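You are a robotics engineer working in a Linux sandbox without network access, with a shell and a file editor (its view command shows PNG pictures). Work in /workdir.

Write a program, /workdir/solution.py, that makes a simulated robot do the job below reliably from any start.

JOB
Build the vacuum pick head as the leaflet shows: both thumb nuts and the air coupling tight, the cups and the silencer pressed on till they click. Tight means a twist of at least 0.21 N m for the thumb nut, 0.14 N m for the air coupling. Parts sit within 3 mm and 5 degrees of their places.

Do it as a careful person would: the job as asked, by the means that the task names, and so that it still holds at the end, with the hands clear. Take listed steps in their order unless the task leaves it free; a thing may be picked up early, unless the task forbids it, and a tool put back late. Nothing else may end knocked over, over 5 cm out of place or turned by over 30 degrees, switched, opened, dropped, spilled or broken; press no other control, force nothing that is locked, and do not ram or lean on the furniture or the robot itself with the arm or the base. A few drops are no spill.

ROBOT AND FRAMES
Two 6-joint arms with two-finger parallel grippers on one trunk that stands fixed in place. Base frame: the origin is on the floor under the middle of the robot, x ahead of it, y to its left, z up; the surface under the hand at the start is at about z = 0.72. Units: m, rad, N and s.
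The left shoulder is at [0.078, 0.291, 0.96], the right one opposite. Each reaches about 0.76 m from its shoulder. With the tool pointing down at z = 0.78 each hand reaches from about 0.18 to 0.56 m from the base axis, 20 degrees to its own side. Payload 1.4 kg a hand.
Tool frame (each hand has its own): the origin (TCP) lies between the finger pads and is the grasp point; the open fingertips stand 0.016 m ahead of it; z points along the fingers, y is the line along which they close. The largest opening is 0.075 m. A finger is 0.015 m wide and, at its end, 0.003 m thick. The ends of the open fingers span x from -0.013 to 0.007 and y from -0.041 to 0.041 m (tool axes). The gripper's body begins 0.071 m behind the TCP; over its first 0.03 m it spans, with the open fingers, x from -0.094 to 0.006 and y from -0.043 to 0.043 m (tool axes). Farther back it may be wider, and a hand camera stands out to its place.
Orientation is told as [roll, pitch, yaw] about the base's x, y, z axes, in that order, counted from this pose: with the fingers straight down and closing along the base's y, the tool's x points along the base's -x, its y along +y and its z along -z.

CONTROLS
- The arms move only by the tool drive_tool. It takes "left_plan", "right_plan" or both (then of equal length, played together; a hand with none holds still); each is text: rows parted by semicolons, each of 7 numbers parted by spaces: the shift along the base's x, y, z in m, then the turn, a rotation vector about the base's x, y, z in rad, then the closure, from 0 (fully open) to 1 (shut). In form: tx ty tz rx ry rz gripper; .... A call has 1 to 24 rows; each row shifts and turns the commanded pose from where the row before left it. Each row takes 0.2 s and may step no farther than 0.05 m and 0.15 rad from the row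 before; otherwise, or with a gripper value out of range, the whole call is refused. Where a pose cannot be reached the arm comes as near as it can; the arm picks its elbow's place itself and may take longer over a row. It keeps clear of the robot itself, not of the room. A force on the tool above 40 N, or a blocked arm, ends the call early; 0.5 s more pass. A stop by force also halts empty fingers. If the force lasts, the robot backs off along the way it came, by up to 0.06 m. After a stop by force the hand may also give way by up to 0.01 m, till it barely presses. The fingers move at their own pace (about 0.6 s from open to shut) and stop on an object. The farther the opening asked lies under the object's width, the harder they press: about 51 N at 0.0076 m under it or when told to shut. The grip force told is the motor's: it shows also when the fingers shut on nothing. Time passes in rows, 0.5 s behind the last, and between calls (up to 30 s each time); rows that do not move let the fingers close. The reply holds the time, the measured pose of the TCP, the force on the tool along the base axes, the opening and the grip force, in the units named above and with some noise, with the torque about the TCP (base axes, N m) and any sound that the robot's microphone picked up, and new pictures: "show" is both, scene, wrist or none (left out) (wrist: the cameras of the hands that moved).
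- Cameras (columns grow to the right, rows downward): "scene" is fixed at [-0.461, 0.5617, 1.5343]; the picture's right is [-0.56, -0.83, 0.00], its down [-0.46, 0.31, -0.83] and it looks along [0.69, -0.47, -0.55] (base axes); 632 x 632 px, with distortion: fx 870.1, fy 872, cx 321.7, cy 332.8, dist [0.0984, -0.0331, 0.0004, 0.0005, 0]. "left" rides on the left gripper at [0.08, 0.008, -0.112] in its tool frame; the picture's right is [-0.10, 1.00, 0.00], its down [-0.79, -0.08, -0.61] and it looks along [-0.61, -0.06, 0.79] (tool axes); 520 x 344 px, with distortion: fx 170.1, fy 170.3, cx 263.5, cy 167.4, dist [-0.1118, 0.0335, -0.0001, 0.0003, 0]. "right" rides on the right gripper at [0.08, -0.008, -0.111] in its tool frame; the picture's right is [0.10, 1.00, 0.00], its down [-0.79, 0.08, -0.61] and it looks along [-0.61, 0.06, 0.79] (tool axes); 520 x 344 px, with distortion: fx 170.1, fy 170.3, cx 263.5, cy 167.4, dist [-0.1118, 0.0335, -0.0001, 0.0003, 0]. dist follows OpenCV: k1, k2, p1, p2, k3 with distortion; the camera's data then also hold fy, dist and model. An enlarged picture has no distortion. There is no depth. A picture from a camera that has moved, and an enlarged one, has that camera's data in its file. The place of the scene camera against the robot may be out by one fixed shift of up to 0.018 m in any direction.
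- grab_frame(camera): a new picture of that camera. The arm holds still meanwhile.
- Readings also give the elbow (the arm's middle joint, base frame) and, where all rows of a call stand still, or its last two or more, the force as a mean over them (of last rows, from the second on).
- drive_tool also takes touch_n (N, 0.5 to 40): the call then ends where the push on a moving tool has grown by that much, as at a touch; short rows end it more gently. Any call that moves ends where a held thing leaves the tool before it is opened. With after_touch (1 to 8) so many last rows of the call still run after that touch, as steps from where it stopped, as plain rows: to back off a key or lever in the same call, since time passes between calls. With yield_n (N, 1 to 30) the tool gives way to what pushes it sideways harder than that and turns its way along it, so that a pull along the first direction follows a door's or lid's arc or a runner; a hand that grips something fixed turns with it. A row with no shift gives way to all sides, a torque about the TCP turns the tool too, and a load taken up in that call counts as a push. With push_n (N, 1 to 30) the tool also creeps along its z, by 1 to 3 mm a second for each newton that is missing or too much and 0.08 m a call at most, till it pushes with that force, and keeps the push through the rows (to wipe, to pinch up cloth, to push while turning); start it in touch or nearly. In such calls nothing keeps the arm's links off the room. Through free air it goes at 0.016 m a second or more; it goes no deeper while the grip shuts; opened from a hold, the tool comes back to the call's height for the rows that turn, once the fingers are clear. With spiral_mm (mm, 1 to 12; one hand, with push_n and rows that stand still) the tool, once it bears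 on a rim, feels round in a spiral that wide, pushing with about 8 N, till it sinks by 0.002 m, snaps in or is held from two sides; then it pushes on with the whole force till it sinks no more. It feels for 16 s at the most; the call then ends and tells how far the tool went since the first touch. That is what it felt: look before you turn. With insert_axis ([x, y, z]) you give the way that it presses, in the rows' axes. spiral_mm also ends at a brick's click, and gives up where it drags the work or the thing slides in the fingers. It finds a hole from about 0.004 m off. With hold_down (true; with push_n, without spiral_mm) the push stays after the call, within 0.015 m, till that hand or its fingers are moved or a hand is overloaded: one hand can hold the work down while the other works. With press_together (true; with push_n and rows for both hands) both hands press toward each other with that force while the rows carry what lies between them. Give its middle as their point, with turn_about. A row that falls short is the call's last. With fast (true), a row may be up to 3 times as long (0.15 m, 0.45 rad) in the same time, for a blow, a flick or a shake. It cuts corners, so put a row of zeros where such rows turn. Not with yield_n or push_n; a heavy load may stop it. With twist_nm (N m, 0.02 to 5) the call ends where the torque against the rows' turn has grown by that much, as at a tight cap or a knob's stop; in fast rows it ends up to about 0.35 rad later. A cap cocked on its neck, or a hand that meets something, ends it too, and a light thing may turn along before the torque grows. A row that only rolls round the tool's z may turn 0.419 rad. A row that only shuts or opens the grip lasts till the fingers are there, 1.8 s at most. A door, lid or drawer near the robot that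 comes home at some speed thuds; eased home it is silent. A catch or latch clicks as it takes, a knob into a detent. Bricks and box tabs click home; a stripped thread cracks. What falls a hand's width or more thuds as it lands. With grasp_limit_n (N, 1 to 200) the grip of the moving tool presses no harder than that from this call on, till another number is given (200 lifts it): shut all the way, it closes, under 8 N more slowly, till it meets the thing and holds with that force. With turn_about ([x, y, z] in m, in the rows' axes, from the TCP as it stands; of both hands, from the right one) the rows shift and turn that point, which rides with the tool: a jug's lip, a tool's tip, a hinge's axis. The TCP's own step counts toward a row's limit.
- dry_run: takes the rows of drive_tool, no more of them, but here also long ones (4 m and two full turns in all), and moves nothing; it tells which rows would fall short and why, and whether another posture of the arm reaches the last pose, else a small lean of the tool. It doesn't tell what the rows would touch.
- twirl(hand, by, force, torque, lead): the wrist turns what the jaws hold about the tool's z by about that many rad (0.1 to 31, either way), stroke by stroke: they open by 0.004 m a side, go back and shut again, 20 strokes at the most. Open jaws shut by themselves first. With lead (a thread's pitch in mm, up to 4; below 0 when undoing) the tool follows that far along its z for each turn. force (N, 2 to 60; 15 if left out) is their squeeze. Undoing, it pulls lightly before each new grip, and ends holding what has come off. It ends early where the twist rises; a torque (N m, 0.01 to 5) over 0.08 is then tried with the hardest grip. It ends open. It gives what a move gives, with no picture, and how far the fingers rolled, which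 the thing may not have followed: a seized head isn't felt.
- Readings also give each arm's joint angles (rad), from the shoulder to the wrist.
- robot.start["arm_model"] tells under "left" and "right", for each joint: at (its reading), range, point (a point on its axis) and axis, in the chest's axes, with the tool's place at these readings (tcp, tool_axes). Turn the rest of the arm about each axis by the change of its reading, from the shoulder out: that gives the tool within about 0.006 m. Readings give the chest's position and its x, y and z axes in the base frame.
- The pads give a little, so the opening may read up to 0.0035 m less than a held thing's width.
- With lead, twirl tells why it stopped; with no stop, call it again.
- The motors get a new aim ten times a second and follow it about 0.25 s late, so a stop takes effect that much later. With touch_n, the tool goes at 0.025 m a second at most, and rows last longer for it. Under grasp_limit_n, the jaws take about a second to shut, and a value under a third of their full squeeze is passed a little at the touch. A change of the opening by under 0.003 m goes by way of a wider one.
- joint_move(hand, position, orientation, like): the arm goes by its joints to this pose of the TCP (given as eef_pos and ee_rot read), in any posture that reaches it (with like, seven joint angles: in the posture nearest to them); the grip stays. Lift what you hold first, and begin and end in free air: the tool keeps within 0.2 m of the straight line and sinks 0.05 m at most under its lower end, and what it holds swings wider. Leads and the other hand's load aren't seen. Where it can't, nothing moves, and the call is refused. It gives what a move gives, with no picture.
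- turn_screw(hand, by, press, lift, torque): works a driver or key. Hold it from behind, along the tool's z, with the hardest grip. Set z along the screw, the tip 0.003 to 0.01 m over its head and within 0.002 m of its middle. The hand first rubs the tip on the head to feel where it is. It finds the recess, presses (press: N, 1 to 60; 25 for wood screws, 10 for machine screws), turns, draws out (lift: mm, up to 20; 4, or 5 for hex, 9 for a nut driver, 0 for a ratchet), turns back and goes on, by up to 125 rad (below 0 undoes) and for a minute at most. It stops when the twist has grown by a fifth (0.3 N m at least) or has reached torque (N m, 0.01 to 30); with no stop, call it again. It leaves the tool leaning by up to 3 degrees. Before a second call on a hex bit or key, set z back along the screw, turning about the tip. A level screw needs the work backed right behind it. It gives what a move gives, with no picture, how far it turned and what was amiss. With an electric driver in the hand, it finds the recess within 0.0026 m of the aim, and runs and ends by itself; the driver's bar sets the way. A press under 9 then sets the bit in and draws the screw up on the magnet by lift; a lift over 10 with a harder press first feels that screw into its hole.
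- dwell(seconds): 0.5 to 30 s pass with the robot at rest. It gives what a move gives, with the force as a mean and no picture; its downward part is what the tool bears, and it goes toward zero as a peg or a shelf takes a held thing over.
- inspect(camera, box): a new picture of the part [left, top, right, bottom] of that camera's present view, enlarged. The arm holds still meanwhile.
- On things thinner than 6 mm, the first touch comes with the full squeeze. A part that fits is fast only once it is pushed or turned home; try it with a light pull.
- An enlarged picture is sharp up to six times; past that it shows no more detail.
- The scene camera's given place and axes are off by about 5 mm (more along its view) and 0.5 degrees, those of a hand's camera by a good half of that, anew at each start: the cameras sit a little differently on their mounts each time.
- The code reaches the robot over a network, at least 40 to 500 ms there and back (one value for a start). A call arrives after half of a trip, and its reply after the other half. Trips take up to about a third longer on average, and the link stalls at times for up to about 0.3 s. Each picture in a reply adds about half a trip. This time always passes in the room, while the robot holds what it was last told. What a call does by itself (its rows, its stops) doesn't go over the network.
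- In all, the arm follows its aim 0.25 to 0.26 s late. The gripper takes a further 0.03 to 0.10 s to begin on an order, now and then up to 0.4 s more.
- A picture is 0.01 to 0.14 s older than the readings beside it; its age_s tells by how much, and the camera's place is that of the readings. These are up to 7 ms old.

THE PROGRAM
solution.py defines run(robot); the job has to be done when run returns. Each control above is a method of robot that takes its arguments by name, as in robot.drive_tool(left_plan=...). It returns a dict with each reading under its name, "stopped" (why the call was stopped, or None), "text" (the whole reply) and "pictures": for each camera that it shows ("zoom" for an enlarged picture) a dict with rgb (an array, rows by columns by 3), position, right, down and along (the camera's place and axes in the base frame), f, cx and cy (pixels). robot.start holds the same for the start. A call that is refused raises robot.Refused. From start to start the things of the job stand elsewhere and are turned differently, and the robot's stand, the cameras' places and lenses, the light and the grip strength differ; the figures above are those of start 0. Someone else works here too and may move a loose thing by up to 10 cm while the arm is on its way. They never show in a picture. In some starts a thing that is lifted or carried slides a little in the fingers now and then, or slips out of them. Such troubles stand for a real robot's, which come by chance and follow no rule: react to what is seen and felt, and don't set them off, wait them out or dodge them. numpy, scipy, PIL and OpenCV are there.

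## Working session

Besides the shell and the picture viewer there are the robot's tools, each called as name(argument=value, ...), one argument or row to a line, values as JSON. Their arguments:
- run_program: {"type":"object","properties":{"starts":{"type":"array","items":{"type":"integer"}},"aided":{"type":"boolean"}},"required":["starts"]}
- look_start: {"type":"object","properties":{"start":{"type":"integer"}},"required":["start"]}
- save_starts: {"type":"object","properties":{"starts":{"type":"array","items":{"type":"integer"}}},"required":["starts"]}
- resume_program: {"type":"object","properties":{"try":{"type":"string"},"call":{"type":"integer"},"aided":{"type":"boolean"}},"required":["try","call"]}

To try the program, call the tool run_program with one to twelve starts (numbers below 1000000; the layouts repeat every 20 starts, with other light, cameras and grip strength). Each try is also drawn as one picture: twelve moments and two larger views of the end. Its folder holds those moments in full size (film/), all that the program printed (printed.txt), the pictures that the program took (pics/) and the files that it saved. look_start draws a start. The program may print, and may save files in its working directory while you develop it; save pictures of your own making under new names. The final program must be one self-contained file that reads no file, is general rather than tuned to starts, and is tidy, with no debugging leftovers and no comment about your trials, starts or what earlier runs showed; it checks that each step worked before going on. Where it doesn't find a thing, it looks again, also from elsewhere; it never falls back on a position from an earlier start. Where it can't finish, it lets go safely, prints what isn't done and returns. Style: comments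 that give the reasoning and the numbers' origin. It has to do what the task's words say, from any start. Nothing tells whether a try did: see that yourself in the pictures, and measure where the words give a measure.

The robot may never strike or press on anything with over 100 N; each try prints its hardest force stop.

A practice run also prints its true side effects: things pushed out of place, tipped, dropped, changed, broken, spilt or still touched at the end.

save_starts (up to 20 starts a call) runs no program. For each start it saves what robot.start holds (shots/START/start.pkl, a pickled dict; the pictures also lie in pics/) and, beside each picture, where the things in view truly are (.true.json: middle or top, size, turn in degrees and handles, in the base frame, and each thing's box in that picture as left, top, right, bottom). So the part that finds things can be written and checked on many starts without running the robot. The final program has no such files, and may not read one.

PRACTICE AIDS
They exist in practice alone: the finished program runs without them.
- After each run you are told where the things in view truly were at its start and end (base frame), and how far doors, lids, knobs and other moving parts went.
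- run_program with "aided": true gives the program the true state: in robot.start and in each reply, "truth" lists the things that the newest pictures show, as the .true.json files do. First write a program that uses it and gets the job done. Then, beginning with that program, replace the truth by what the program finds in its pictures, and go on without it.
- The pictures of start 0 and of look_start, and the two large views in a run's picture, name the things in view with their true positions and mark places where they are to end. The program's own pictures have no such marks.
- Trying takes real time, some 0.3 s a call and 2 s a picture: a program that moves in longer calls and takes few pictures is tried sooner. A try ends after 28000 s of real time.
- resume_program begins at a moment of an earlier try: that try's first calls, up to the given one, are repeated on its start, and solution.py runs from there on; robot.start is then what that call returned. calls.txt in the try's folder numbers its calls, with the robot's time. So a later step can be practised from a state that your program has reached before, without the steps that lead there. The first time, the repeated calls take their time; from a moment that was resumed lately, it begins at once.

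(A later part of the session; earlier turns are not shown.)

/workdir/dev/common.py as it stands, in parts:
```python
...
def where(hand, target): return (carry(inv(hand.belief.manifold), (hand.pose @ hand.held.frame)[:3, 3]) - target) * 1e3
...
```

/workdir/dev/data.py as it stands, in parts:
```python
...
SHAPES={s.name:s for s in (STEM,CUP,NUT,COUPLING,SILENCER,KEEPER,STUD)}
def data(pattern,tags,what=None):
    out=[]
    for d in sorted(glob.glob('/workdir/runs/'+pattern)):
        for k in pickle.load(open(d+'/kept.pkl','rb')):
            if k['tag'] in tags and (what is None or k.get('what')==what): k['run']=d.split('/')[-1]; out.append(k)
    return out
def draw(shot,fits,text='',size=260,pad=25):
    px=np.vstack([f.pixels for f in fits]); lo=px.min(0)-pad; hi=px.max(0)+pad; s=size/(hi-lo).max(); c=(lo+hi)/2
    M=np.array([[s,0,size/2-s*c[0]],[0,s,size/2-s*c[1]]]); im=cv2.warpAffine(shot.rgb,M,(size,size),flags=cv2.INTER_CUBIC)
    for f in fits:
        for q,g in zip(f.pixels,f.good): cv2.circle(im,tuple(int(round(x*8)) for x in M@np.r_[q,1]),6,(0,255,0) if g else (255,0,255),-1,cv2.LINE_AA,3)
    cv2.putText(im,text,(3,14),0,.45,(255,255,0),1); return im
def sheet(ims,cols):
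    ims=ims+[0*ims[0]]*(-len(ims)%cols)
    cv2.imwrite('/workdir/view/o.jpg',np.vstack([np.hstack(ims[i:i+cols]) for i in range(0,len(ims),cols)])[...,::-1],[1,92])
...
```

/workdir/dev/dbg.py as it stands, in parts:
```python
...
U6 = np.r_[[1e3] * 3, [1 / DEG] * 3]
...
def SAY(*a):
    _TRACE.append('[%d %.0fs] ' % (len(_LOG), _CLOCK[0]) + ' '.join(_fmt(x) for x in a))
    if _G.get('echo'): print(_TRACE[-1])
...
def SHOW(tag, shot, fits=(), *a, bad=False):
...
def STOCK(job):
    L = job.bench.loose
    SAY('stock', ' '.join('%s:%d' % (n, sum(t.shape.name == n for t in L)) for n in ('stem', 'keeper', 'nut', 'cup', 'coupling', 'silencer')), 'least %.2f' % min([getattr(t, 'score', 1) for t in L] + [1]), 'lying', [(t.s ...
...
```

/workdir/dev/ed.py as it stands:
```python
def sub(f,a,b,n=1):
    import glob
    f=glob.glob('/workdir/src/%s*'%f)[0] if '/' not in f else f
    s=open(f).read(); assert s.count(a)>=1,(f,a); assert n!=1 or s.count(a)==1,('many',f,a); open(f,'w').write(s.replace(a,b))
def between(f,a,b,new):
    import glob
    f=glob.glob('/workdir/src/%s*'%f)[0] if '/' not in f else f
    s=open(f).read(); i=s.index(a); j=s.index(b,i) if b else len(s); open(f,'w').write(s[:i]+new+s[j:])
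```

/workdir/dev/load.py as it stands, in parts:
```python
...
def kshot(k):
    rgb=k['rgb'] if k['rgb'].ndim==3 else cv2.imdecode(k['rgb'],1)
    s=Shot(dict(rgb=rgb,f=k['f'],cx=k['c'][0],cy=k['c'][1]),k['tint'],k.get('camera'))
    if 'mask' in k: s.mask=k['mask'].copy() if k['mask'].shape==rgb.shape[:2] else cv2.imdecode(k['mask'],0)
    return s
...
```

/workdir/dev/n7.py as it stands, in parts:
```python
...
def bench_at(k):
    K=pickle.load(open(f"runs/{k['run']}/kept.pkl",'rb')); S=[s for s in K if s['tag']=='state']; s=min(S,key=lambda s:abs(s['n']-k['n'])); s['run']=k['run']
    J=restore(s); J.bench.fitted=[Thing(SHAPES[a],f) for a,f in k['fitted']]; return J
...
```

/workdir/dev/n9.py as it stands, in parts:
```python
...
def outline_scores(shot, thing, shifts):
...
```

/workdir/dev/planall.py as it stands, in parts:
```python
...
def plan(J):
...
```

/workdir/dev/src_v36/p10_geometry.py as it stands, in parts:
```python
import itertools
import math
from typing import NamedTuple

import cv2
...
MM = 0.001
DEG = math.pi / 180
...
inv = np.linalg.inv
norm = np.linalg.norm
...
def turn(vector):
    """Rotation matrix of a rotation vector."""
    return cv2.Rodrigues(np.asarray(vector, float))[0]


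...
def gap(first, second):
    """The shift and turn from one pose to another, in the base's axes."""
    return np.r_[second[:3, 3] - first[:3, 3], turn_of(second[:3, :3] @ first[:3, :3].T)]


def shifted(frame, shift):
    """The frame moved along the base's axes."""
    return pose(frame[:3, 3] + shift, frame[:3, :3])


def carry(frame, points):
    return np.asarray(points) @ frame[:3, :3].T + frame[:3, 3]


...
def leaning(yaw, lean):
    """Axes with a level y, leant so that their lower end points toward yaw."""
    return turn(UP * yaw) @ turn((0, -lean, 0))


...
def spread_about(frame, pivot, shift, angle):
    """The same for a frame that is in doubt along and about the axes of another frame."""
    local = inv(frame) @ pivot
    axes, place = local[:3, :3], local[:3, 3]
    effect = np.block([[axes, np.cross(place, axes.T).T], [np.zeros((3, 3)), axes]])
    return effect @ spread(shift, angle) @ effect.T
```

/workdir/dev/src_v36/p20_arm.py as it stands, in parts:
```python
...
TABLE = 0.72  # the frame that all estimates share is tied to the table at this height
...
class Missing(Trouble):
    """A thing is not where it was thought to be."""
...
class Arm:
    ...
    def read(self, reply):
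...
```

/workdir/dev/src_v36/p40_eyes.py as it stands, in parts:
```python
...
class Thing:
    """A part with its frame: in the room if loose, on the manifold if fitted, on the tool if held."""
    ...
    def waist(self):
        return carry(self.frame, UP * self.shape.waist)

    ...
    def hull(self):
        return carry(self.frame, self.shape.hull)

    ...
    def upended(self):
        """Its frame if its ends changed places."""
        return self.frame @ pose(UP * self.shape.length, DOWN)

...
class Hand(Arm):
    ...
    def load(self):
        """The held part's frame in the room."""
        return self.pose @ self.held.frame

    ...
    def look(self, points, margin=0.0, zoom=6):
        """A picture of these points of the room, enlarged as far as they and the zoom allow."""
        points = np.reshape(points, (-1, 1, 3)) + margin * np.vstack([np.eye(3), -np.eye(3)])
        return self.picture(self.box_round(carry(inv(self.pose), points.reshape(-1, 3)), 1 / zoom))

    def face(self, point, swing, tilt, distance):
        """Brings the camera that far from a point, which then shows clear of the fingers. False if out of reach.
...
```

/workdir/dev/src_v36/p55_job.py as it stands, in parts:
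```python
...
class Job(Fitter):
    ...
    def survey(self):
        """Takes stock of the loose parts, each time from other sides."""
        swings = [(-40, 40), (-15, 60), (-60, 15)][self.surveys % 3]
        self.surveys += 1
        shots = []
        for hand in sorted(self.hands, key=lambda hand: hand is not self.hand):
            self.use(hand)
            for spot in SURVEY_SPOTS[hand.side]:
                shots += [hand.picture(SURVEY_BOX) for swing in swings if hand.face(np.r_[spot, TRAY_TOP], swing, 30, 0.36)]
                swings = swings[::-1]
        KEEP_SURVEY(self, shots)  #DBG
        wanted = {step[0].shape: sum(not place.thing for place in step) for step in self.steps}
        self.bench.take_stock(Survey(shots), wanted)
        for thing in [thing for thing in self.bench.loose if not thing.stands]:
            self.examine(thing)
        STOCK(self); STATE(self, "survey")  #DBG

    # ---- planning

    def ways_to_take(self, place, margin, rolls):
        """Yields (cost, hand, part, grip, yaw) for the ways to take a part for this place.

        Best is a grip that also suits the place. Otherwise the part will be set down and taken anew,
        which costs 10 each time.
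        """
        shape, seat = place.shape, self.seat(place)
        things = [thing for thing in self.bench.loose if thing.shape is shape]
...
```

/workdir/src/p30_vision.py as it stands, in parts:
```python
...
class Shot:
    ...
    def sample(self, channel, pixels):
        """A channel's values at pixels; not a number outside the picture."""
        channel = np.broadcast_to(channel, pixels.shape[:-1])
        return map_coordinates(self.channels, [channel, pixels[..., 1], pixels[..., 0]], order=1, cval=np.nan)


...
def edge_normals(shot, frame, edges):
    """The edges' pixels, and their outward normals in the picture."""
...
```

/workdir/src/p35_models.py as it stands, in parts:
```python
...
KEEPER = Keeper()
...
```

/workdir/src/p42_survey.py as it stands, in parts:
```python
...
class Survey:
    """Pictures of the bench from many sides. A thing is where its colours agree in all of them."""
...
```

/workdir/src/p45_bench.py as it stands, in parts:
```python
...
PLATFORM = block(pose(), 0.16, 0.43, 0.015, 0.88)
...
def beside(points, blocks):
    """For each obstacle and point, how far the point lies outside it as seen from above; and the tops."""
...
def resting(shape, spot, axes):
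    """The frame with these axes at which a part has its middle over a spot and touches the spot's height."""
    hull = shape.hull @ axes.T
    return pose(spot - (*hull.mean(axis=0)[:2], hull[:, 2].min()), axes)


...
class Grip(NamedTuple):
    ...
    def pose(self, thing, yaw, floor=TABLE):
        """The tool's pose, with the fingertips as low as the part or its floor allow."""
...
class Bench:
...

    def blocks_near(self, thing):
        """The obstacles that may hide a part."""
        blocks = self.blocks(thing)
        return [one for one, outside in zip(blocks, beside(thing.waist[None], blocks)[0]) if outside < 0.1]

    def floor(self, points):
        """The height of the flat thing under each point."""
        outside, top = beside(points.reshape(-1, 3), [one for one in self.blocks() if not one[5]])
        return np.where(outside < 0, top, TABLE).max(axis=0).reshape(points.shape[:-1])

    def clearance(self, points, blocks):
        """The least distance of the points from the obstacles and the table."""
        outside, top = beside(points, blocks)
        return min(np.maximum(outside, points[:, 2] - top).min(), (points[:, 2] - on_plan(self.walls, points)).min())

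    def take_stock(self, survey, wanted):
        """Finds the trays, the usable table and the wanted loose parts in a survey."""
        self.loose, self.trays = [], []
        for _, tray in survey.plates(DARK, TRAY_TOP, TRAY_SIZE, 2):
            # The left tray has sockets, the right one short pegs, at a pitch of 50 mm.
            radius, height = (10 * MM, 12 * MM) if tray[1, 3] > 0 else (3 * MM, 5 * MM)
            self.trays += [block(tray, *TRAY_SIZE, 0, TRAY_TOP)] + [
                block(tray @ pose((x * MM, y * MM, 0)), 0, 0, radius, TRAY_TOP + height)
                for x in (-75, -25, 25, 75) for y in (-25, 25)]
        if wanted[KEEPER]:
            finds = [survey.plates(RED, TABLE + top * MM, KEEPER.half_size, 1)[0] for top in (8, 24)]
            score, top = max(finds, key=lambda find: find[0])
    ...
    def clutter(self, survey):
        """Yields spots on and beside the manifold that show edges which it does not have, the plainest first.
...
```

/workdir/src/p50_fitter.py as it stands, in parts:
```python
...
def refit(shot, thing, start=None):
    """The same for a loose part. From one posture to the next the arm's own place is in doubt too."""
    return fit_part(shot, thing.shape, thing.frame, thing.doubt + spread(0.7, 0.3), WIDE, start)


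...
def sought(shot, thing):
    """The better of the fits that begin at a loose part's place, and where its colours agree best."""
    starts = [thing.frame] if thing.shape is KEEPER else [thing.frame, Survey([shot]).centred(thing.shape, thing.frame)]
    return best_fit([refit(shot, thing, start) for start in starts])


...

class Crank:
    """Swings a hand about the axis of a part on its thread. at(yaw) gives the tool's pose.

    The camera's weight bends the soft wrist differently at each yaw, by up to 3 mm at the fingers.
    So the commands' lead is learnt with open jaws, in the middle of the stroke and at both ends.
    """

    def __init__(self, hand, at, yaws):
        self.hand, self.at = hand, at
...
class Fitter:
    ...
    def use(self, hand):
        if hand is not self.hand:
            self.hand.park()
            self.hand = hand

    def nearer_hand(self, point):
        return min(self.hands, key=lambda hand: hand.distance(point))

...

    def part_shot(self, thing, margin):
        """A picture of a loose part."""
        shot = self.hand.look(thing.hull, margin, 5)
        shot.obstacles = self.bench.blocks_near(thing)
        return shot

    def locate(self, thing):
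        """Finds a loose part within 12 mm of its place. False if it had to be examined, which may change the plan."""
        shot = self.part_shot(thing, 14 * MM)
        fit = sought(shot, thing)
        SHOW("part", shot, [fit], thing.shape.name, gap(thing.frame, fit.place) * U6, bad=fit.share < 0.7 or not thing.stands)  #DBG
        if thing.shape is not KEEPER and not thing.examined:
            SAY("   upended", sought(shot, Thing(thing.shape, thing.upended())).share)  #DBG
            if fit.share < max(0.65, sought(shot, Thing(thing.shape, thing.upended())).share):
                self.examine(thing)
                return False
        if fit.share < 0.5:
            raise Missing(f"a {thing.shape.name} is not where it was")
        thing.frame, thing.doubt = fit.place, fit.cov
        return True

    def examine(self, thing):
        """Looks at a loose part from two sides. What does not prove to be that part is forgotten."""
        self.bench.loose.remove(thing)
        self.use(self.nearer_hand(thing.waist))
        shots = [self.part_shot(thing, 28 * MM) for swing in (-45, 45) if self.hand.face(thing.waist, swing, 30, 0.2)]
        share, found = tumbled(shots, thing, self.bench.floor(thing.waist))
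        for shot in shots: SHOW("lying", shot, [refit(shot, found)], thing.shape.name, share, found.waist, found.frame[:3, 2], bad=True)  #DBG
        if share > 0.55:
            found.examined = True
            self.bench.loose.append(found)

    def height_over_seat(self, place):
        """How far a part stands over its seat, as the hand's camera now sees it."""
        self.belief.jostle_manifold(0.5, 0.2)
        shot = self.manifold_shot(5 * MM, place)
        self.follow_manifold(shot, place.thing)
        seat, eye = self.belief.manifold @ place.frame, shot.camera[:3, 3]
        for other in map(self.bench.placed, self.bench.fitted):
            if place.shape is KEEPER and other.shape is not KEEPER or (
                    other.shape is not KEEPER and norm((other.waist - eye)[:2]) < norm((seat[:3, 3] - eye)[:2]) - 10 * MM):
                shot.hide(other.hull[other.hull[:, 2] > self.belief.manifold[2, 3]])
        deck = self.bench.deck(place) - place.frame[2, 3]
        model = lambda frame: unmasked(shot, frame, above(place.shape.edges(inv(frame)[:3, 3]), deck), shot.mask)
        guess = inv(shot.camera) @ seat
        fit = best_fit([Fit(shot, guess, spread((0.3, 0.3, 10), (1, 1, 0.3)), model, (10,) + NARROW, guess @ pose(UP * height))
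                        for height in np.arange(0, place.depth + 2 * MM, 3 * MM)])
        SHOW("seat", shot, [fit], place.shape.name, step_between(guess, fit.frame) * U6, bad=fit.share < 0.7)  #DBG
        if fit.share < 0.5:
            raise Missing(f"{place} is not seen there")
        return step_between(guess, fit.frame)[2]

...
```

```bash
cd /workdir && cat dev/data.py && echo ------- && cat dev/n13.py && echo ------ && cat dev/n7.py && echo ----- && cat dev/n6.py && echo ---- && cat dev/e24.py && ls runs | awk -F_ '{print $1}' | uniq -c | tail -12
```

```text
exec(open('/workdir/dev/load.py').read())
SHAPES={s.name:s for s in (STEM,CUP,NUT,COUPLING,SILENCER,KEEPER,STUD)}
def data(pattern,tags,what=None):
    out=[]
    for d in sorted(glob.glob('/workdir/runs/'+pattern)):
        for k in pickle.load(open(d+'/kept.pkl','rb')):
            if k['tag'] in tags and (what is None or k.get('what')==what): k['run']=d.split('/')[-1]; out.append(k)
    return out
def draw(shot,fits,text='',size=260,pad=25):
    px=np.vstack([f.pixels for f in fits]); lo=px.min(0)-pad; hi=px.max(0)+pad; s=size/(hi-lo).max(); c=(lo+hi)/2
    M=np.array([[s,0,size/2-s*c[0]],[0,s,size/2-s*c[1]]]); im=cv2.warpAffine(shot.rgb,M,(size,size),flags=cv2.INTER_CUBIC)
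    for f in fits:
        for q,g in zip(f.pixels,f.good): cv2.circle(im,tuple(int(round(x*8)) for x in M@np.r_[q,1]),6,(0,255,0) if g else (255,0,255),-1,cv2.LINE_AA,3)
    cv2.putText(im,text,(3,14),0,.45,(255,255,0),1); return im
def sheet(ims,cols):
    ims=ims+[0*ims[0]]*(-len(ims)%cols)
    cv2.imwrite('/workdir/view/o.jpg',np.vstack([np.hstack(ims[i:i+cols]) for i in range(0,len(ims),cols)])[...,::-1],[1,92])
def krefit(k,shape,reaches=(10,6,4,3,2,2),shot=None,start=None):
    shot=shot or kshot(k)
    deck=-1 if k['tag']!='seat' else {'silencer':13,'coupling':9,'nut':1,'cup':-13,'stem':21,'keeper':-3}[shape.name]*MM
    model=lambda frame: unmasked(shot,frame,above(shape.edges(inv(frame)[:3,3]),deck),shot.mask)
    return shot,Fit(shot,k['guess'],k['prior'],model,reaches,k['frame'] if start is None else start)
def restore(k):
    J=Job(FakeRobot(int(k['run'].split('start')[1]))); B=J.bench
    def th(t):
        if not t: return None
        x=Thing(SHAPES[t[0]],t[1]); x.doubt=t[2]; return x
    J.belief.mean[:]=k['mean']; J.belief.cov[:]=k['cov']; B.loose=[th(t) for t in k['loose']]; B.fitted=[th(t) for t in k['fitted']]; B.trays=k['trays']; B.keeper_rest=k['rest']; B.walls=k['walls']; B.inland=k['inland']
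    for h,(e,q,held) in zip(J.hands,k['hands']): h.eye,h.joints,h.held=e,q,th(held)
    J.hand=J.hands[k['hand']]
    for p,i in zip(J.places,k['places']): p.thing=None if i is None else B.fitted[i]
    return J
def resurvey(run,n=1,wanted=None):
    D=data(run,('survey%d'%n,)); J=Job(FakeRobot(int(run.split('start')[1]))); J.belief.mean[:]=D[0]['mean']
    J.bench.fitted=[Thing(SHAPES[a],f) for a,f in D[0]['fitted']]
    w={s[0].shape:len(s)-sum(t.shape is s[0].shape for t in J.bench.fitted) for s in J.steps}
    J.sv=Survey([kshot(k) for k in D]); J.bench.take_stock(J.sv,wanted or w); return J
-------
import sys,os
exec(open('/workdir/dev/n9.py').read().split("out=[]")[0].replace("data('035*'","data('03[45]*'").replace("dict(eval(sys.argv[1]))","dict(sel=1,shr=20)"))
TRUE_=[('28',417),('28',452),('28',487),('35',604),('35',834),('35',866),('33',771),('28',1173),('28',1330),('36',1217),('39',1247),('36',1410),('39',99),('35',266),('28',1099),('39',962)]
FALSE_=[('28',679),('36',743),('39',797),('39',1362),('28',1248),('39',968),('39',422)]
def case(c):
    g=G[c]; k=g[0]; J=bench_at(k); shape=SHAPES[k['what']]; t=Thing(shape,k['camera']@k['frame'])
    mid=t.hull.mean(0); J.bench.loose=[x for x in J.bench.loose if norm(x.hull.mean(0)-mid)>.03]
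    shots=[kshot(x) for x in g]
    for s in shots: s.obstacles=J.bench.blocks_near(t)
    fn='/tmp/finds_%s_%d.pkl'%c
    if not os.path.exists(fn):
        spot=np.r_[mid[:2],J.bench.floor(mid)]; shifts = np.mgrid[-21:22:1.5, -21:22:1.5, -12:13:3].reshape(3, -1).T * MM; finds=[]
        for yaw, tilt in [(0, 0), (0, 180), *itertools.product(range(0, 360, 15), (30, 60, 80, 100, 120, 150))]:
            guess = Thing(shape, resting(shape, spot, leaning(yaw * DEG, tilt * DEG)))
            scores = sum(outline_scores(shot, guess, shifts) for shot in shots)
            finds.append((scores.max(), shifted(guess.frame, shifts[scores.argmax()]),tilt))
        pickle.dump(finds,open(fn,'wb'))
    return shape,shots,pickle.load(open(fn,'rb'))
def fine(shape,shots,finds,n=12,reaches=WIDE,slop=(.7,.3),free=4,bias=0,rounds=2):
    results=[]
    for _, frame,_ in finds[:2] + sorted(finds[2:], key=lambda find: -find[0]-bias*(abs(find[2]-90)<15))[:n]:
        thing=Thing(shape,frame); thing.doubt = spread_about(thing.frame, pose(thing.waist), 3, 8); fits = []
        for shot in shots * rounds:
            fits.append(fit_part(shot,shape,thing.frame,thing.doubt+spread(*slop),reaches))
            if fits[-1].hits: thing.frame, thing.doubt = fits[-1].place, fits[-1].cov
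        hits, sought_for = np.sum([(fit.hits, len(fit.edges)) for fit in fits[-len(shots):]], axis=0)
        outside, top = beside(thing.hull, shots[0].obstacles + [PLATFORM])
        room = min(np.maximum(outside, thing.hull[:, 2] - top).min(), thing.hull[:, 2].min() - TABLE)
        results.append(hits / (sought_for + 40) - 30 * max(0, abs(room) - free * MM))
    return max(results)
if __name__=='__main__':
    C=[case(c) for c in (TRUE_+FALSE_)[::int(os.environ.get('DIR',1))]][::int(os.environ.get('DIR',1))]
    for a in sys.argv[1:]:
        o=np.array([fine(*c,**eval('dict(%s)'%a)) for c in C])*100
        print(a,'\n  ',o[:len(TRUE_)].round().astype(int),o[len(TRUE_):].round().astype(int),flush=True)
------
exec(open('/workdir/dev/data.py').read())
import time,sys
_G['echo']=0
def bench_at(k):
    K=pickle.load(open(f"runs/{k['run']}/kept.pkl",'rb')); S=[s for s in K if s['tag']=='state']; s=min(S,key=lambda s:abs(s['n']-k['n'])); s['run']=k['run']
    J=restore(s); J.bench.fitted=[Thing(SHAPES[a],f) for a,f in k['fitted']]; return J
D=data(sys.argv[1],('lying',)); G={}
for k in D: G.setdefault((k['run'],k['n']),[]).append(k)
G=[g for g in G.values() if len(sys.argv)<5 or g[0]['what'] in sys.argv[4]]; G=G[int(sys.argv[2])::int(sys.argv[3])]
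ims=[];rng=np.random.default_rng(0)
for g in G:
    k=g[0]; J=bench_at(k); shape=SHAPES[k['what']]; t=Thing(shape,k['camera']@k['frame'])
    mid=t.hull.mean(0); J.bench.loose=[x for x in J.bench.loose if norm(x.hull.mean(0)-mid)>.02]
    shots=[kshot(x) for x in g]
    for s in shots: s.obstacles=J.bench.blocks_near(t)
    spot=np.r_[mid[:2]+rng.uniform(-.008,.008,2),J.bench.floor(mid)]
    t0=time.time(); sc,f=tumbled(shots,shape,spot)
    fit=best_fit([refit(s,f) for s in shots]); s=shots[int(np.argmax([refit(s,f).share for s in shots]))]
    if fit.hits: ims.append(draw(s,[fit],'%s %d %s %.2f'%(k['run'][-2:],k['n'],shape.name,sc),200))
    print(k['run'],k['n'],shape.name,'%.2f'%sc,'%.0f mm %.0f deg'%(norm(f.hull.mean(0)-mid)*1e3,math.acos(min(1,f.frame[:3,2]@t.frame[:3,2]))/DEG),'%.0fs'%(time.time()-t0),flush=True)
sheet(ims,7)
-----
exec(open('/workdir/dev/data.py').read())
def busy(shot):
    light=cv2.GaussianBlur(shot.channels[LIGHT],(0,0),1)
    return np.float32(ramp(np.hypot(cv2.Sobel(light,-1,1,0),cv2.Sobel(light,-1,0,1))/8,0.01,0.03))
def prism(shot,frame,corners,low,high):
    eye=inv(frame)@shot.camera
    for a,b in zip(corners,np.roll(corners,-1,axis=0)):
        seen=np.cross(np.r_[b-a,0],UP)@(eye[:3,3]-np.r_[a,0])>0
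        shot.hide(carry(frame,np.array([np.r_[p,z] for p in (a,b) for z in (high-1*MM,high,low if seen else high)])),5)
ims=[]
for run,n in (('035_start28',3),('035_start28',11),('035_start36',4),('035_start36',12),('035_start35',4),('035_start39',8)):
    D=data(run,('survey%d'%n,)); J=Job(FakeRobot(int(run[-2:]))); J.belief.mean[:]=D[0]['mean']; B=J.bench
    B.fitted=[Thing(SHAPES[a],f) for a,f in D[0]['fitted']]; M=J.belief.manifold
    S=Survey([kshot(k) for k in D])
    for i,s in enumerate(S.shots):
        S.colours[i]=np.float32([busy(s)])
        prism(s,M,np.array(MANIFOLD_OUTLINE)*MM,-MANIFOLD_HEIGHT,0)
        for t in B.fitted:
            if t.shape is KEEPER: prism(s,M,np.array([(141,15),(-141,15),(-141,-15),(141,-15)])*MM,0,12*MM)
            else:
                h=carry(t.frame,t.shape.hull); h[:,2]=np.maximum(h[:,2],0); s.hide(carry(M,h),4)
        for c,r in [((x,0),6.4) for x in HOLES]+[(AIR_IN,6.4),(EXHAUST,4.4),(AIR_IN,15),(EXHAUST,15)]:
            px=s.pixels(carry(inv(s.camera)@M,circle_edges((*c,0),r,0,0)[:,:3])).round().astype(np.int32)
            if np.abs(px).max()<2000: cv2.polylines(s.mask,[px],True,1,11)
    floor=B.floor(PLAN)
    v,seen=np.sum([S.sample(i,0,PLAN+np.multiply.outer(floor+10*MM,UP)) for i in range(len(S.shots))],axis=0)
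    im=cv2.GaussianBlur(v,(0,0),3.5)/(cv2.GaussianBlur(seen,(0,0),3.5)+1)
    near=beside(PLAN.reshape(-1,3),[block(M@pose((0,y,0)),*size,0,0) for y,*size in MANIFOLD_BOXES])[0].min(0).reshape(floor.shape)<25*MM
    sc=im*near; out=[]
    for _ in range(5):
        c=np.unravel_index(sc.argmax(),sc.shape); out.append('%.2f@%s'%(sc[c],PLAN[c][:2].round(3))); sc[norm(PLAN-PLAN[c],axis=2)<25*MM]=0
    print(run,n,*out)
    g=np.uint8(np.clip(im*(.5+.5*near)*700,0,255))[90:250,150:350]; ims.append(cv2.resize(np.dstack([g]*3),None,fx=2,fy=2))
    i=np.argmin([norm(s.pixels(carry(inv(s.camera),M[:3,3]))-np.array(s.mask.shape[::-1])/2) for s in S.shots]); s=S.shots[i]
    ims.append(cv2.resize(np.uint8(np.dstack([S.colours[i][0]*255*(1-s.mask),s.rgb[...,1]*.6,s.mask*120])),(400,320)))
sheet(ims,4)
----
import random
_insert = Fitter.insert
def _dropping(self, place, yaw):
    R = _G.setdefault('R', random.Random(int(self.origin[0, 3] * 1e6)))
    hand = self.hand
    if R.random() < {'stem': .25, 'keeper': .4, 'nut': .8, 'cup': .4, 'coupling': .8, 'silencer': .8}[place.shape.name] and not hasattr(place, 'dropped'):
        place.dropped = True
        a, b = hand.pose, hand.holding(flat_pose(*self.seat(place).frame[:3, 3], yaw))
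        u = R.uniform(0, 1.0)
        p = a[:3, 3] * (1 - u) + b[:3, 3] * u; p[2] = R.uniform(.84, .875)
        g = gap(a, b)[3:]
        t = pose(p, turn(g * u) @ a[:3, :3])
        if place.shape is not KEEPER: t = t @ pose(axes=turn((0, R.uniform(-.4, .4), 0)))
        hand.travel(hand.eased(t))
        SAY('DROP', place.shape.name, hand.pose[:3, 3])
        Arm.drive(hand, [], opening=.06, still=2)
        hand.grip(0)
    return _insert(self, place, yaw)
Fitter.insert = _dropping
def _fill(self, place):
    if not place.thing:
        self.insert(place, self.fetch(place))
    if place.shape in TIGHT:
        self.hand.face(self.seat(place).waist, 0, 45, 0.2)
    height = self.height_over_seat(place)
    if height > (place.depth - 2 * MM if place.shape in TIGHT else 2.2 * MM):
        raise Trouble(f"{place} stands {height / MM:.0f} mm too high")
    place.thing.frame = place.frame @ pose(UP * max(height, 0) * (place.shape in TIGHT))
    place.done = True
    DONE(self, place, height)
Job.fill = _fill
_persist = Job.persist
def _p(self, action, place=None):
    for attempt in range(4):
        try:
            if attempt:
                self.recover(place)
            return action()
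        except Trouble as trouble:
            print(f"Not yet: {trouble}.")
            SAY("TROUBLE", trouble, [(t['centre'], t['yaw'], t['tilt']) for t in _TRUTH[0] or [] if place and place.shape.name in t['name'] and t['tilt'] > 10]); STATE(self, trouble)
    print('GIVEN UP', place); SAY('GIVEN UP', place)
    if place is None or place.shape is KEEPER: raise Trouble('given up')
    self.back_off()
    if self.hand.held: self.lay_aside(self.hand)
Job.persist = _p
      1 024
      6 025
     10 026
      1 027
      2 028
      2 029
      6 030
     12 031
      2 033
     10 034
      4 035
      6 036
```

```bash
cd /workdir && cat dev/n9.py; cat dev/load.py; ls /tmp/finds_* | wc -l
```

```text
exec(open('/workdir/dev/n7.py').read().split("D=data(sys")[0])
G={}
for k in data('035*',('lying',)): G.setdefault((k['run'][-2:],k['n']),[]).append(k)
cases=[G[c] for c in (('28',417),('28',452),('28',487),('35',604),('35',834),('35',866),('36',1217),('28',1330))]
P=dict(eval(sys.argv[1]))
def outline_scores(shot, thing, shifts):
    frame = inv(shot.camera) @ thing.frame
    edges = thing.shape.edges(inv(frame)[:3, 3])[::2]
    pixels, normals = edge_normals(shot, frame, edges)
    cell = P.get('cell',1.2) * MM * shot.focal / frame[2, 3]
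    moves = shot.pixels(carry(inv(shot.camera), thing.frame[:3, 3] + shifts)) - shot.pixels(frame[:3, 3])
    cells, index = np.unique((moves / cell).round(), axis=0, return_inverse=True)
    step=lambda way: np.nan_to_num(np.subtract(*(shot.sample(edges[:, 9], pixels + cell * (cells[:, None] + side * way)) for side in (1, -1))))
    rises = step(normals)
    rises = np.where(edges[:, 10] == 0, np.abs(rises), rises * edges[:, 10])
    if P.get('sel'): rises=rises-P['sel']*np.abs(step(normals[:,::-1]*(1,-1)))
    return (np.clip(rises / P.get('cap',.1), P.get('low',0), 1).sum(axis=1)/(len(edges)+P.get('shr',0)))[index.ravel()]
out=[]
for g in cases:
    k=g[0]; J=bench_at(k); shape=SHAPES[k['what']]; t=Thing(shape,k['camera']@k['frame'])
    mid=t.hull.mean(0); J.bench.loose=[x for x in J.bench.loose if norm(x.hull.mean(0)-mid)>.03]
    shots=[kshot(x) for x in g]
    for s in shots: s.obstacles=J.bench.blocks_near(t)
    sc,f=tumbled(shots,shape,np.r_[mid[:2],J.bench.floor(mid)]); out.append(sc)
print(sys.argv[1],np.array(out))
import glob,pickle
for _f in sorted(glob.glob('/workdir/src/p*.py')):
    exec(compile(open(_f).read(),_f,'exec'))
    if 'p10' in _f: exec(open('/workdir/dev/dbg.py').read())
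_G['echo']=1
def kshot(k):
    rgb=k['rgb'] if k['rgb'].ndim==3 else cv2.imdecode(k['rgb'],1)
    s=Shot(dict(rgb=rgb,f=k['f'],cx=k['c'][0],cy=k['c'][1]),k['tint'],k.get('camera'))
    if 'mask' in k: s.mask=k['mask'].copy() if k['mask'].shape==rgb.shape[:2] else cv2.imdecode(k['mask'],0)
    return s
class FakeRobot:
    def __init__(s,i): s.start=pickle.load(open(f'/workdir/shots/{i if i<40 else i%20}/start.pkl','rb'))
23
```

```bash
cd /workdir && cat > /tmp/e.py <<'EOF'
exec(open('/workdir/dev/ed.py').read())
between('p50','def outline_scores','class Crank','''def outline_scores(shot, thing, shifts):
    """How well a part's edges agree with the picture (up to 1) after each of these shifts.

    A step counts across an edge, and counts against it along the edge.
    """
    frame = inv(shot.camera) @ thing.frame
    edges = thing.shape.edges(inv(frame)[:3, 3])[::2]
    pixels, normals = edge_normals(shot, frame, edges)
    cell = 1.2 * MM * shot.focal / frame[2, 3]
    moves = shot.pixels(carry(inv(shot.camera), thing.frame[:3, 3] + shifts)) - shot.pixels(frame[:3, 3])
    cells, index = np.unique((moves / cell).round(), axis=0, return_inverse=True)
    value = lambda way: shot.sample(edges[:, 9], pixels + cell * (cells[:, None] + way))
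    across, along = (np.nan_to_num(value(way) - value(-way)) for way in (normals, normals[:, ::-1] * (1, -1)))
    rises = np.where(edges[:, 10] == 0, np.abs(across), across * edges[:, 10]) - np.abs(along)
    return (np.clip(rises / 0.1, 0, 1).sum(axis=1) / (len(edges) + 20))[index.ravel()]


def tumbled(shots, shape, spot):
    """How a part stands or lies within 2 cm of a spot on its floor: (the share of its edges found, the part).

    Its outline is sought at many tilts and headings, and the best finds are fitted to all pictures in turn.
    """
    shifts = np.mgrid[-21:22:1.5, -21:22:1.5, -12:13:3].reshape(3, -1).T * MM
    starts = []
    for tilts, count in (([0], 1), ([180], 1), ([80, 100], 8), ([30, 60], 4), ([120, 150], 4)):
        finds = []
        for tilt, yaw in itertools.product(tilts, range(0, 360 if count > 1 else 1, 15)):
            guess = Thing(shape, resting(shape, spot, leaning(yaw * DEG, tilt * DEG)))
            scores = sum(outline_scores(shot, guess, shifts) for shot in shots)
            finds.append((scores.max(), Thing(shape, shifted(guess.frame, shifts[scores.argmax()]))))
        starts += [thing for _, thing in sorted(finds, key=lambda find: -find[0])[:count]]
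    results = []
    for thing in starts:
        thing.doubt = spread_about(thing.frame, pose(thing.waist), 3, 8)
        fits = []
        for shot in shots * 2:
            fits.append(refit(shot, thing))
            if fits[-1].hits:
                thing.frame, thing.doubt = fits[-1].place, fits[-1].cov
        hits, sought_for = np.sum([(fit.hits, len(fit.edges)) for fit in fits[len(shots):]], axis=0)
        # A few edges are found anywhere; and a part neither floats nor sinks into what it lies on.
        outside, top = beside(thing.hull, shots[0].obstacles + [PLATFORM])
        room = min(np.maximum(outside, thing.hull[:, 2] - top).min(), thing.hull[:, 2].min() - TABLE)
        results.append((hits / (sought_for + 40) - 30 * max(0, abs(room) - 7 * MM), thing))
    return max(results, key=lambda result: result[0])


''')
EOF
python3 /tmp/e.py && cat > dev/n14.py <<'EOF'
import sys,time
exec(open('/workdir/dev/n7.py').read().split("D=data(sys")[0])
G={}
for k in data('03[45]*',('lying',)): G.setdefault((k['run'][-2:],k['n']),[]).append(k)
TRUE_=[('28',417),('28',452),('28',487),('35',604),('35',834),('35',866),('33',771),('28',1173),('28',1330),('36',1217),('39',1247),('36',1410),('39',99),('35',266),('28',1099),('39',962)]
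FALSE_=[('28',679),('36',743),('39',797),('39',1362),('28',1248),('39',968),('39',422)]
ims=[]
for c in (TRUE_+FALSE_)[int(sys.argv[1])::2]:
    g=G[c];k=g[0]; J=bench_at(k); shape=SHAPES[k['what']]; t=Thing(shape,k['camera']@k['frame'])
    mid=t.hull.mean(0); J.bench.loose=[x for x in J.bench.loose if norm(x.hull.mean(0)-mid)>.03]
    shots=[kshot(x) for x in g]
    for s in shots: s.obstacles=J.bench.blocks_near(t)
    t0=time.time(); sc,f=tumbled(shots,shape,np.r_[mid[:2],J.bench.floor(mid)])
    print(c,c in TRUE_,shape.name,len(shots),'%.2f'%sc,'tilt %.0f'%(math.acos(f.frame[2,2])/DEG),'%.0fs'%(time.time()-t0),flush=True)
    for s in shots:
        fit=refit(s,f)
        if fit.hits: ims.append(draw(s,[fit],'%s %d %s %.2f'%(*c,shape.name,sc),200))
pickle.dump(ims,open('/tmp/ims%s.pkl'%sys.argv[1],'wb'))
EOF
export OMP_NUM_THREADS=1; python3 dev/n14.py 0 > /tmp/o0 & python3 dev/n14.py 1 > /tmp/o1; wait; cat /tmp/o0 /tmp/o1; python3 -c "
exec(open('dev/data.py').read())
sheet(pickle.load(open('/tmp/ims0.pkl','rb'))+pickle.load(open('/tmp/ims1.pkl','rb')),8)"
```

```text
('28', 417) True nut 2 0.68 tilt 90 15s
('28', 487) True nut 2 0.65 tilt 88 15s
('35', 834) True nut 2 0.69 tilt 91 15s
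('33', 771) True coupling 2 0.66 tilt 88 13s
('28', 1330) True coupling 2 0.64 tilt 72 13s
('39', 1247) True coupling 2 0.72 tilt 91 13s
('39', 99) True silencer 2 0.75 tilt 102 14s
('28', 1099) True cup 2 0.72 tilt 178 19s
('28', 679) False nut 2 0.55 tilt 63 16s
('39', 797) False nut 2 0.48 tilt 52 17s
('28', 1248) False coupling 2 0.32 tilt 158 14s
('39', 422) False silencer 2 0.36 tilt 177 15s
('28', 452) True nut 2 0.46 tilt 81 16s
('35', 604) True nut 2 0.66 tilt 90 16s
('35', 866) True nut 2 0.43 tilt 35 16s
('28', 1173) True coupling 2 0.68 tilt 87 13s
('36', 1217) True coupling 2 0.68 tilt 92 13s
('36', 1410) True silencer 2 0.78 tilt 12 14s
('35', 266) True stem 2 0.69 tilt 98 14s
('39', 962) True cup 2 0.83 tilt 83 19s
('36', 743) False nut 2 0.43 tilt 96 15s
('39', 1362) False nut 2 0.42 tilt 81 18s
('39', 968) False silencer 2 0.42 tilt 144 16s
```

View /workdir/view/o.jpg

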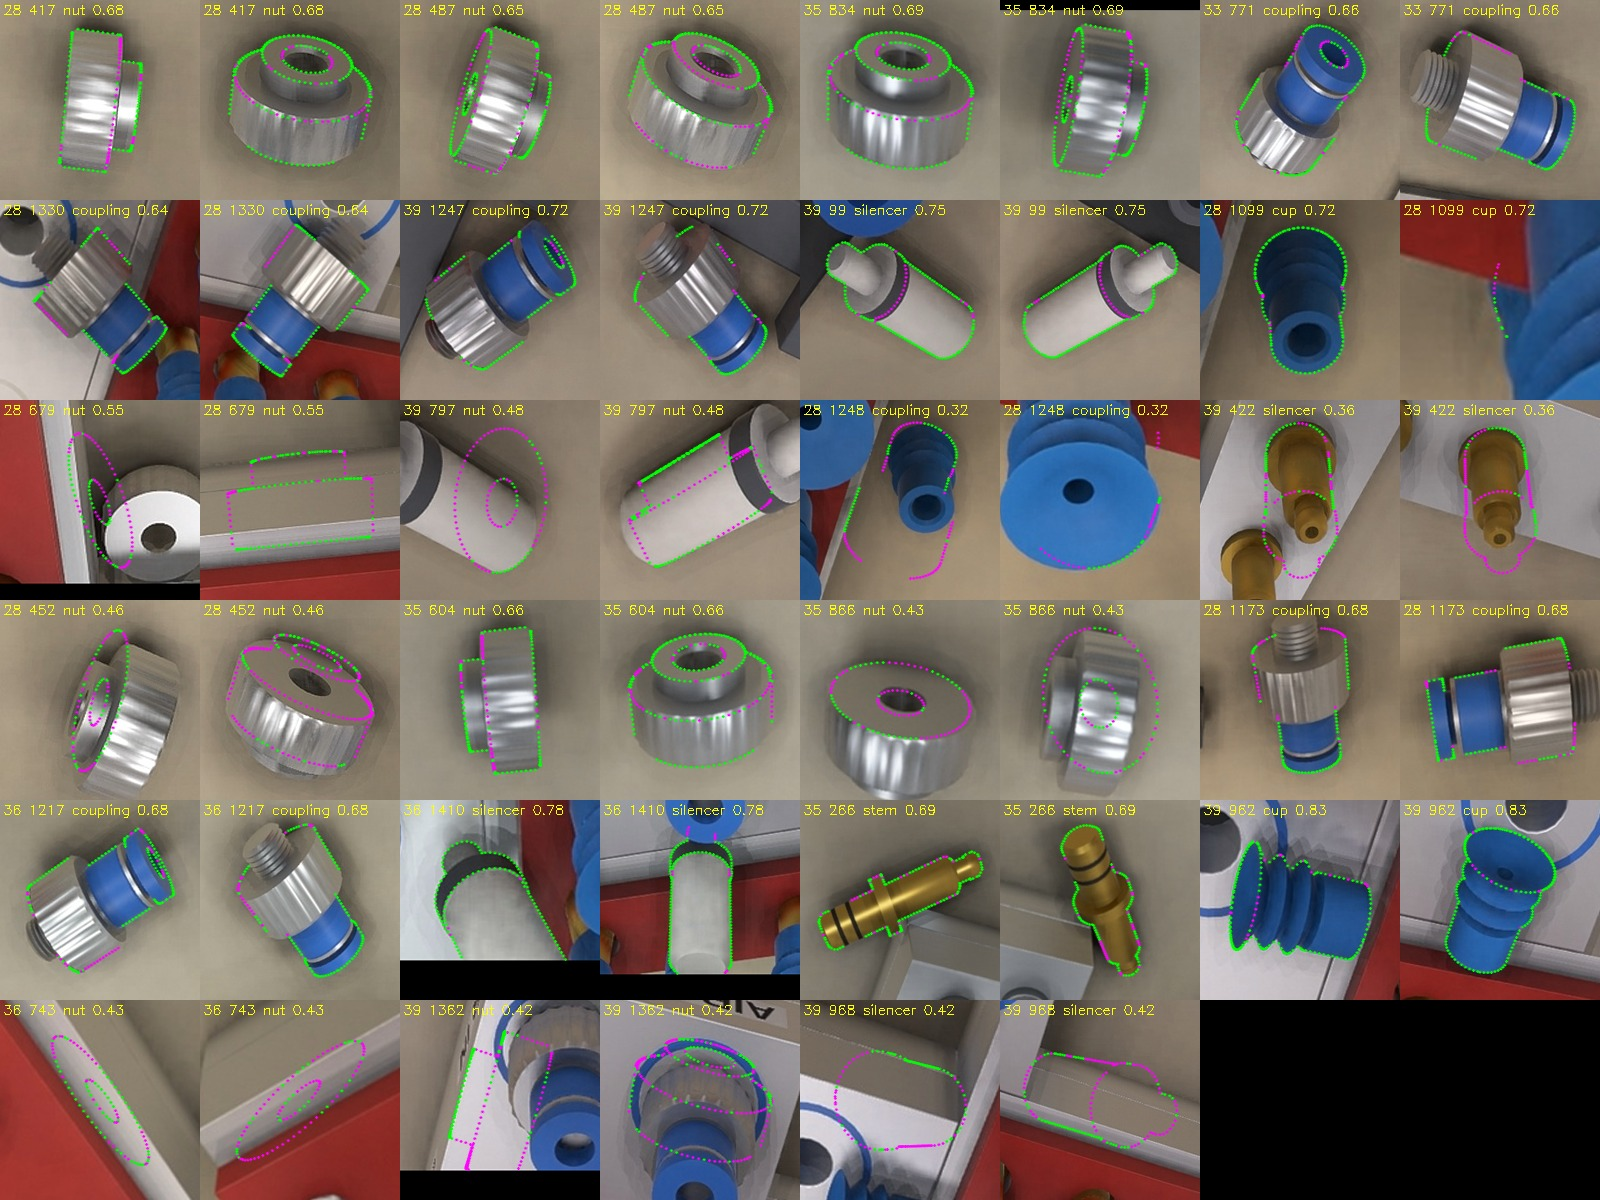

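```bash
cd /workdir && cat > /tmp/e.py <<'EOF'
exec(open('/workdir/dev/ed.py').read())
between('p45','    def blocks_near','    def floor(','''    def blocks_near(self, point, without=None):
        """The obstacles that may hide a part there."""
        blocks = self.blocks(without)
        return [one for one, outside in zip(blocks, beside(point[None], blocks)[0]) if outside < 0.1]

''')
between('p50','    def part_shot','    def height_over_seat','''    def locate(self, thing):
        """Finds a loose part within 12 mm of its place. False if it had to be examined, which may change the plan."""
        shot = self.hand.look(thing.hull, 14 * MM, 5)
        shot.obstacles = self.bench.blocks_near(thing.waist, thing)
        fit = sought(shot, thing)
        SHOW("part", shot, [fit], thing.shape.name, gap(thing.frame, fit.place) * U6, bad=fit.share < 0.7 or not thing.stands)  #DBG
        if thing.shape is not KEEPER and not thing.examined:
            SAY("   upended", sought(shot, Thing(thing.shape, thing.upended())).share)  #DBG
            if fit.share < max(0.65, sought(shot, Thing(thing.shape, thing.upended())).share):
                self.bench.loose.remove(thing)
                self.examine(thing.hull.mean(axis=0), [thing.shape])
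                return False
        if fit.share < 0.5:
            raise Missing(f"a {thing.shape.name} is not where it was")
        thing.frame, thing.doubt = fit.place, fit.cov
        return True

    def examine(self, point, shapes):
        """Looks at a point from three sides. If a part of one of these shapes is there, it counts as loose."""
        self.use(self.nearer_hand(point))
        shots = [self.hand.look(point, 48 * MM, 5) for swing in (-70, 0, 70) if self.hand.face(point, swing, 20, 0.23)]
        if not shots:
            return
        for shot in shots:
            shot.obstacles = self.bench.blocks_near(point)
        spot = np.r_[point[:2], self.bench.floor(point)]
        share, found = max((tumbled(shots, shape, spot) for shape in shapes), key=lambda result: result[0])
        for shot in shots: SHOW("lying", shot, [refit(shot, found)], found.shape.name, share, found.waist, found.frame[:3, 2], [s.name for s in shapes], bad=True)  #DBG
        if share > 0.55:  # parts come to 0.65 or more, other things to about 0.45
            found.examined = True
            self.bench.loose.append(found)

''')
between('p55','        wanted = {step[0].shape','        STOCK(self)','''        bench, survey = self.bench, Survey(shots)
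        bench.loose = []
        bench.take_stock(survey, Counter(self.lacking()))
        for thing in [thing for thing in bench.loose if not bench.in_tray(thing) and thing.shape is not KEEPER]:
            bench.loose.remove(thing)
            self.examine(thing.hull.mean(axis=0), self.stray_shapes())
        for point in bench.clutter(survey) if self.stray_shapes() else []:
            self.examine(point, self.stray_shapes())
            if not self.stray_shapes():
                break
''')
sub('p55','''    # ---- planning
''','''    def lacking(self):
        """How many parts of each shape are neither in their places nor known to lie about."""
        return Counter(place.shape for place in self.places if not place.thing) - Counter(thing.shape for thing in self.bench.loose)

    def stray_shapes(self):
        return [shape for shape in self.lacking() if shape is not KEEPER]

    # ---- planning
''')
sub('p55','Counter(self.lacking())','self.lacking()')
sub('p45','''        self.loose, self.trays = [], []
''','''        self.trays = []
''')
sub('p45','''    def clearance(self''','''    def in_tray(self, thing):
        """Whether a part stands on a tray."""
        return thing.stands and beside(thing.waist[None], self.trays)[0].min() < 0

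    def clearance(self''')
sub('p10','import math\n','import math\nfrom collections import Counter\n')
EOF
python3 /tmp/e.py && grep -n "part_shot\|wanted" src/* | head -30; for i in 0 6 13 19; do python3 - <<EOF
import json
t=json.load(open('/workdir/shots/$i/pics/000_scene.true.json')) if __import__('os').path.exists('/workdir/shots/$i/pics/000_scene.true.json') else None
print([(x['name'],x['centre']) for x in (t if isinstance(t,list) else t.get('things',[]))][:30] if t else __import__('os').listdir('/workdir/shots/$i'))
EOF
done
```

```text
src/p42_survey.py:137:    def parts(self, wanted, floor, table):
src/p42_survey.py:138:        """The frames of the wanted parts (shape: count). Each find explains its pixels before the next."""
src/p42_survey.py:139:        wanted = dict(wanted)
src/p42_survey.py:140:        guesses = [guess for shape in wanted if wanted[shape] for guess in self.guesses(shape, floor, table)]
src/p42_survey.py:150:            wanted[shape] -= 1
src/p42_survey.py:151:            guesses = [guess for guess in guesses if wanted[guess[0]]]
src/p45_bench.py:147:    def take_stock(self, survey, wanted):
src/p45_bench.py:148:        """Finds the trays, the usable table and the wanted loose parts in a survey."""
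src/p45_bench.py:156:        if wanted[KEEPER]:
src/p45_bench.py:181:        turned = {shape: count for shape, count in wanted.items() if shape is not KEEPER}
src/p45_bench.py:183:        if wanted[COUPLING] > sum(thing.shape is COUPLING for thing in self.loose):
[('vacuum manifold', [0.42, -0.013, 0.749]), ('brass stem', [0.325, 0.308, 0.759]), ('brass stem', [0.314, 0.259, 0.759]), ('brass stem', [0.392, 0.293, 0.759]), ('brass stem', [0.362, 0.248, 0.759]), ('brass stem', [0.433, 0.273, 0.759]), ('brass stem', [0.411, 0.236, 0.759]), ('keeper plate', [0.294, -0.051, 0.74]), ('suction cup', [0.377, -0.239, 0.744]), ('suction cup', [0.377, -0.289, 0.744]), ('suction cup', [0.427, -0.239, 0.744]), ('suction cup', [0.427, -0.289, 0.744]), ('suction cup', [0.477, -0.239, 0.744]), ('suction cup', [0.47, -0.28, 0.744]), ('thumb nut', [0.527, -0.239, 0.739]), ('thumb nut', [0.527, -0.289, 0.739])]
[('vacuum manifold', [0.516, -0.057, 0.749]), ('brass stem', [0.366, 0.24, 0.759]), ('brass stem', [0.351, 0.192, 0.759]), ('brass stem', [0.414, 0.224, 0.759]), ('brass stem', [0.449, 0.189, 0.74]), ('brass stem', [0.461, 0.209, 0.759]), ('brass stem', [0.446, 0.161, 0.759]), ('keeper plate', [0.416, -0.042, 0.74]), ('suction cup', [0.43, -0.273, 0.744]), ('suction cup', [0.429, -0.323, 0.744]), ('suction cup', [0.48, -0.274, 0.744]), ('suction cup', [0.479, -0.324, 0.744]), ('suction cup', [0.53, -0.276, 0.744]), ('suction cup', [0.529, -0.326, 0.744]), ('thumb nut', [0.58, -0.277, 0.739]), ('thumb nut', [0.579, -0.327, 0.739])]
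[('vacuum manifold', [0.478, 0.029, 0.749]), ('brass stem', [0.352, 0.302, 0.759]), ('brass stem', [0.378, 0.259, 0.759]), ('brass stem', [0.395, 0.328, 0.759]), ('brass stem', [0.42, 0.285, 0.759]), ('brass stem', [0.437, 0.354, 0.759]), ('brass stem', [0.47, 0.325, 0.759]), ('keeper plate', [0.288, 0.002, 0.74]), ('suction cup', [0.381, -0.188, 0.744]), ('suction cup', [0.367, -0.236, 0.744]), ('suction cup', [0.441, -0.226, 0.741]), ('suction cup', [0.415, -0.25, 0.744]), ('suction cup', [0.477, -0.215, 0.744]), ('suction cup', [0.463, -0.263, 0.744]), ('thumb nut', [0.525, -0.229, 0.739]), ('thumb nut', [0.512, -0.277, 0.739])]
[('vacuum manifold', [0.522, 0.06, 0.749]), ('brass stem', [0.445, 0.307, 0.759]), ('brass stem', [0.447, 0.257, 0.759]), ('brass stem', [0.494, 0.31, 0.759]), ('brass stem', [0.463, 0.151, 0.729]), ('brass stem', [0.544, 0.313, 0.759]), ('brass stem', [0.547, 0.263, 0.759]), ('keeper plate', [0.36, 0.109, 0.74]), ('suction cup', [0.329, -0.213, 0.744]), ('suction cup', [0.308, -0.259, 0.744]), ('suction cup', [0.374, -0.233, 0.744]), ('suction cup', [0.354, -0.279, 0.744]), ('suction cup', [0.42, -0.253, 0.744]), ('suction cup', [0.394, -0.285, 0.744]), ('thumb nut', [0.466, -0.274, 0.739]), ('thumb nut', [0.445, -0.319, 0.739])]
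```

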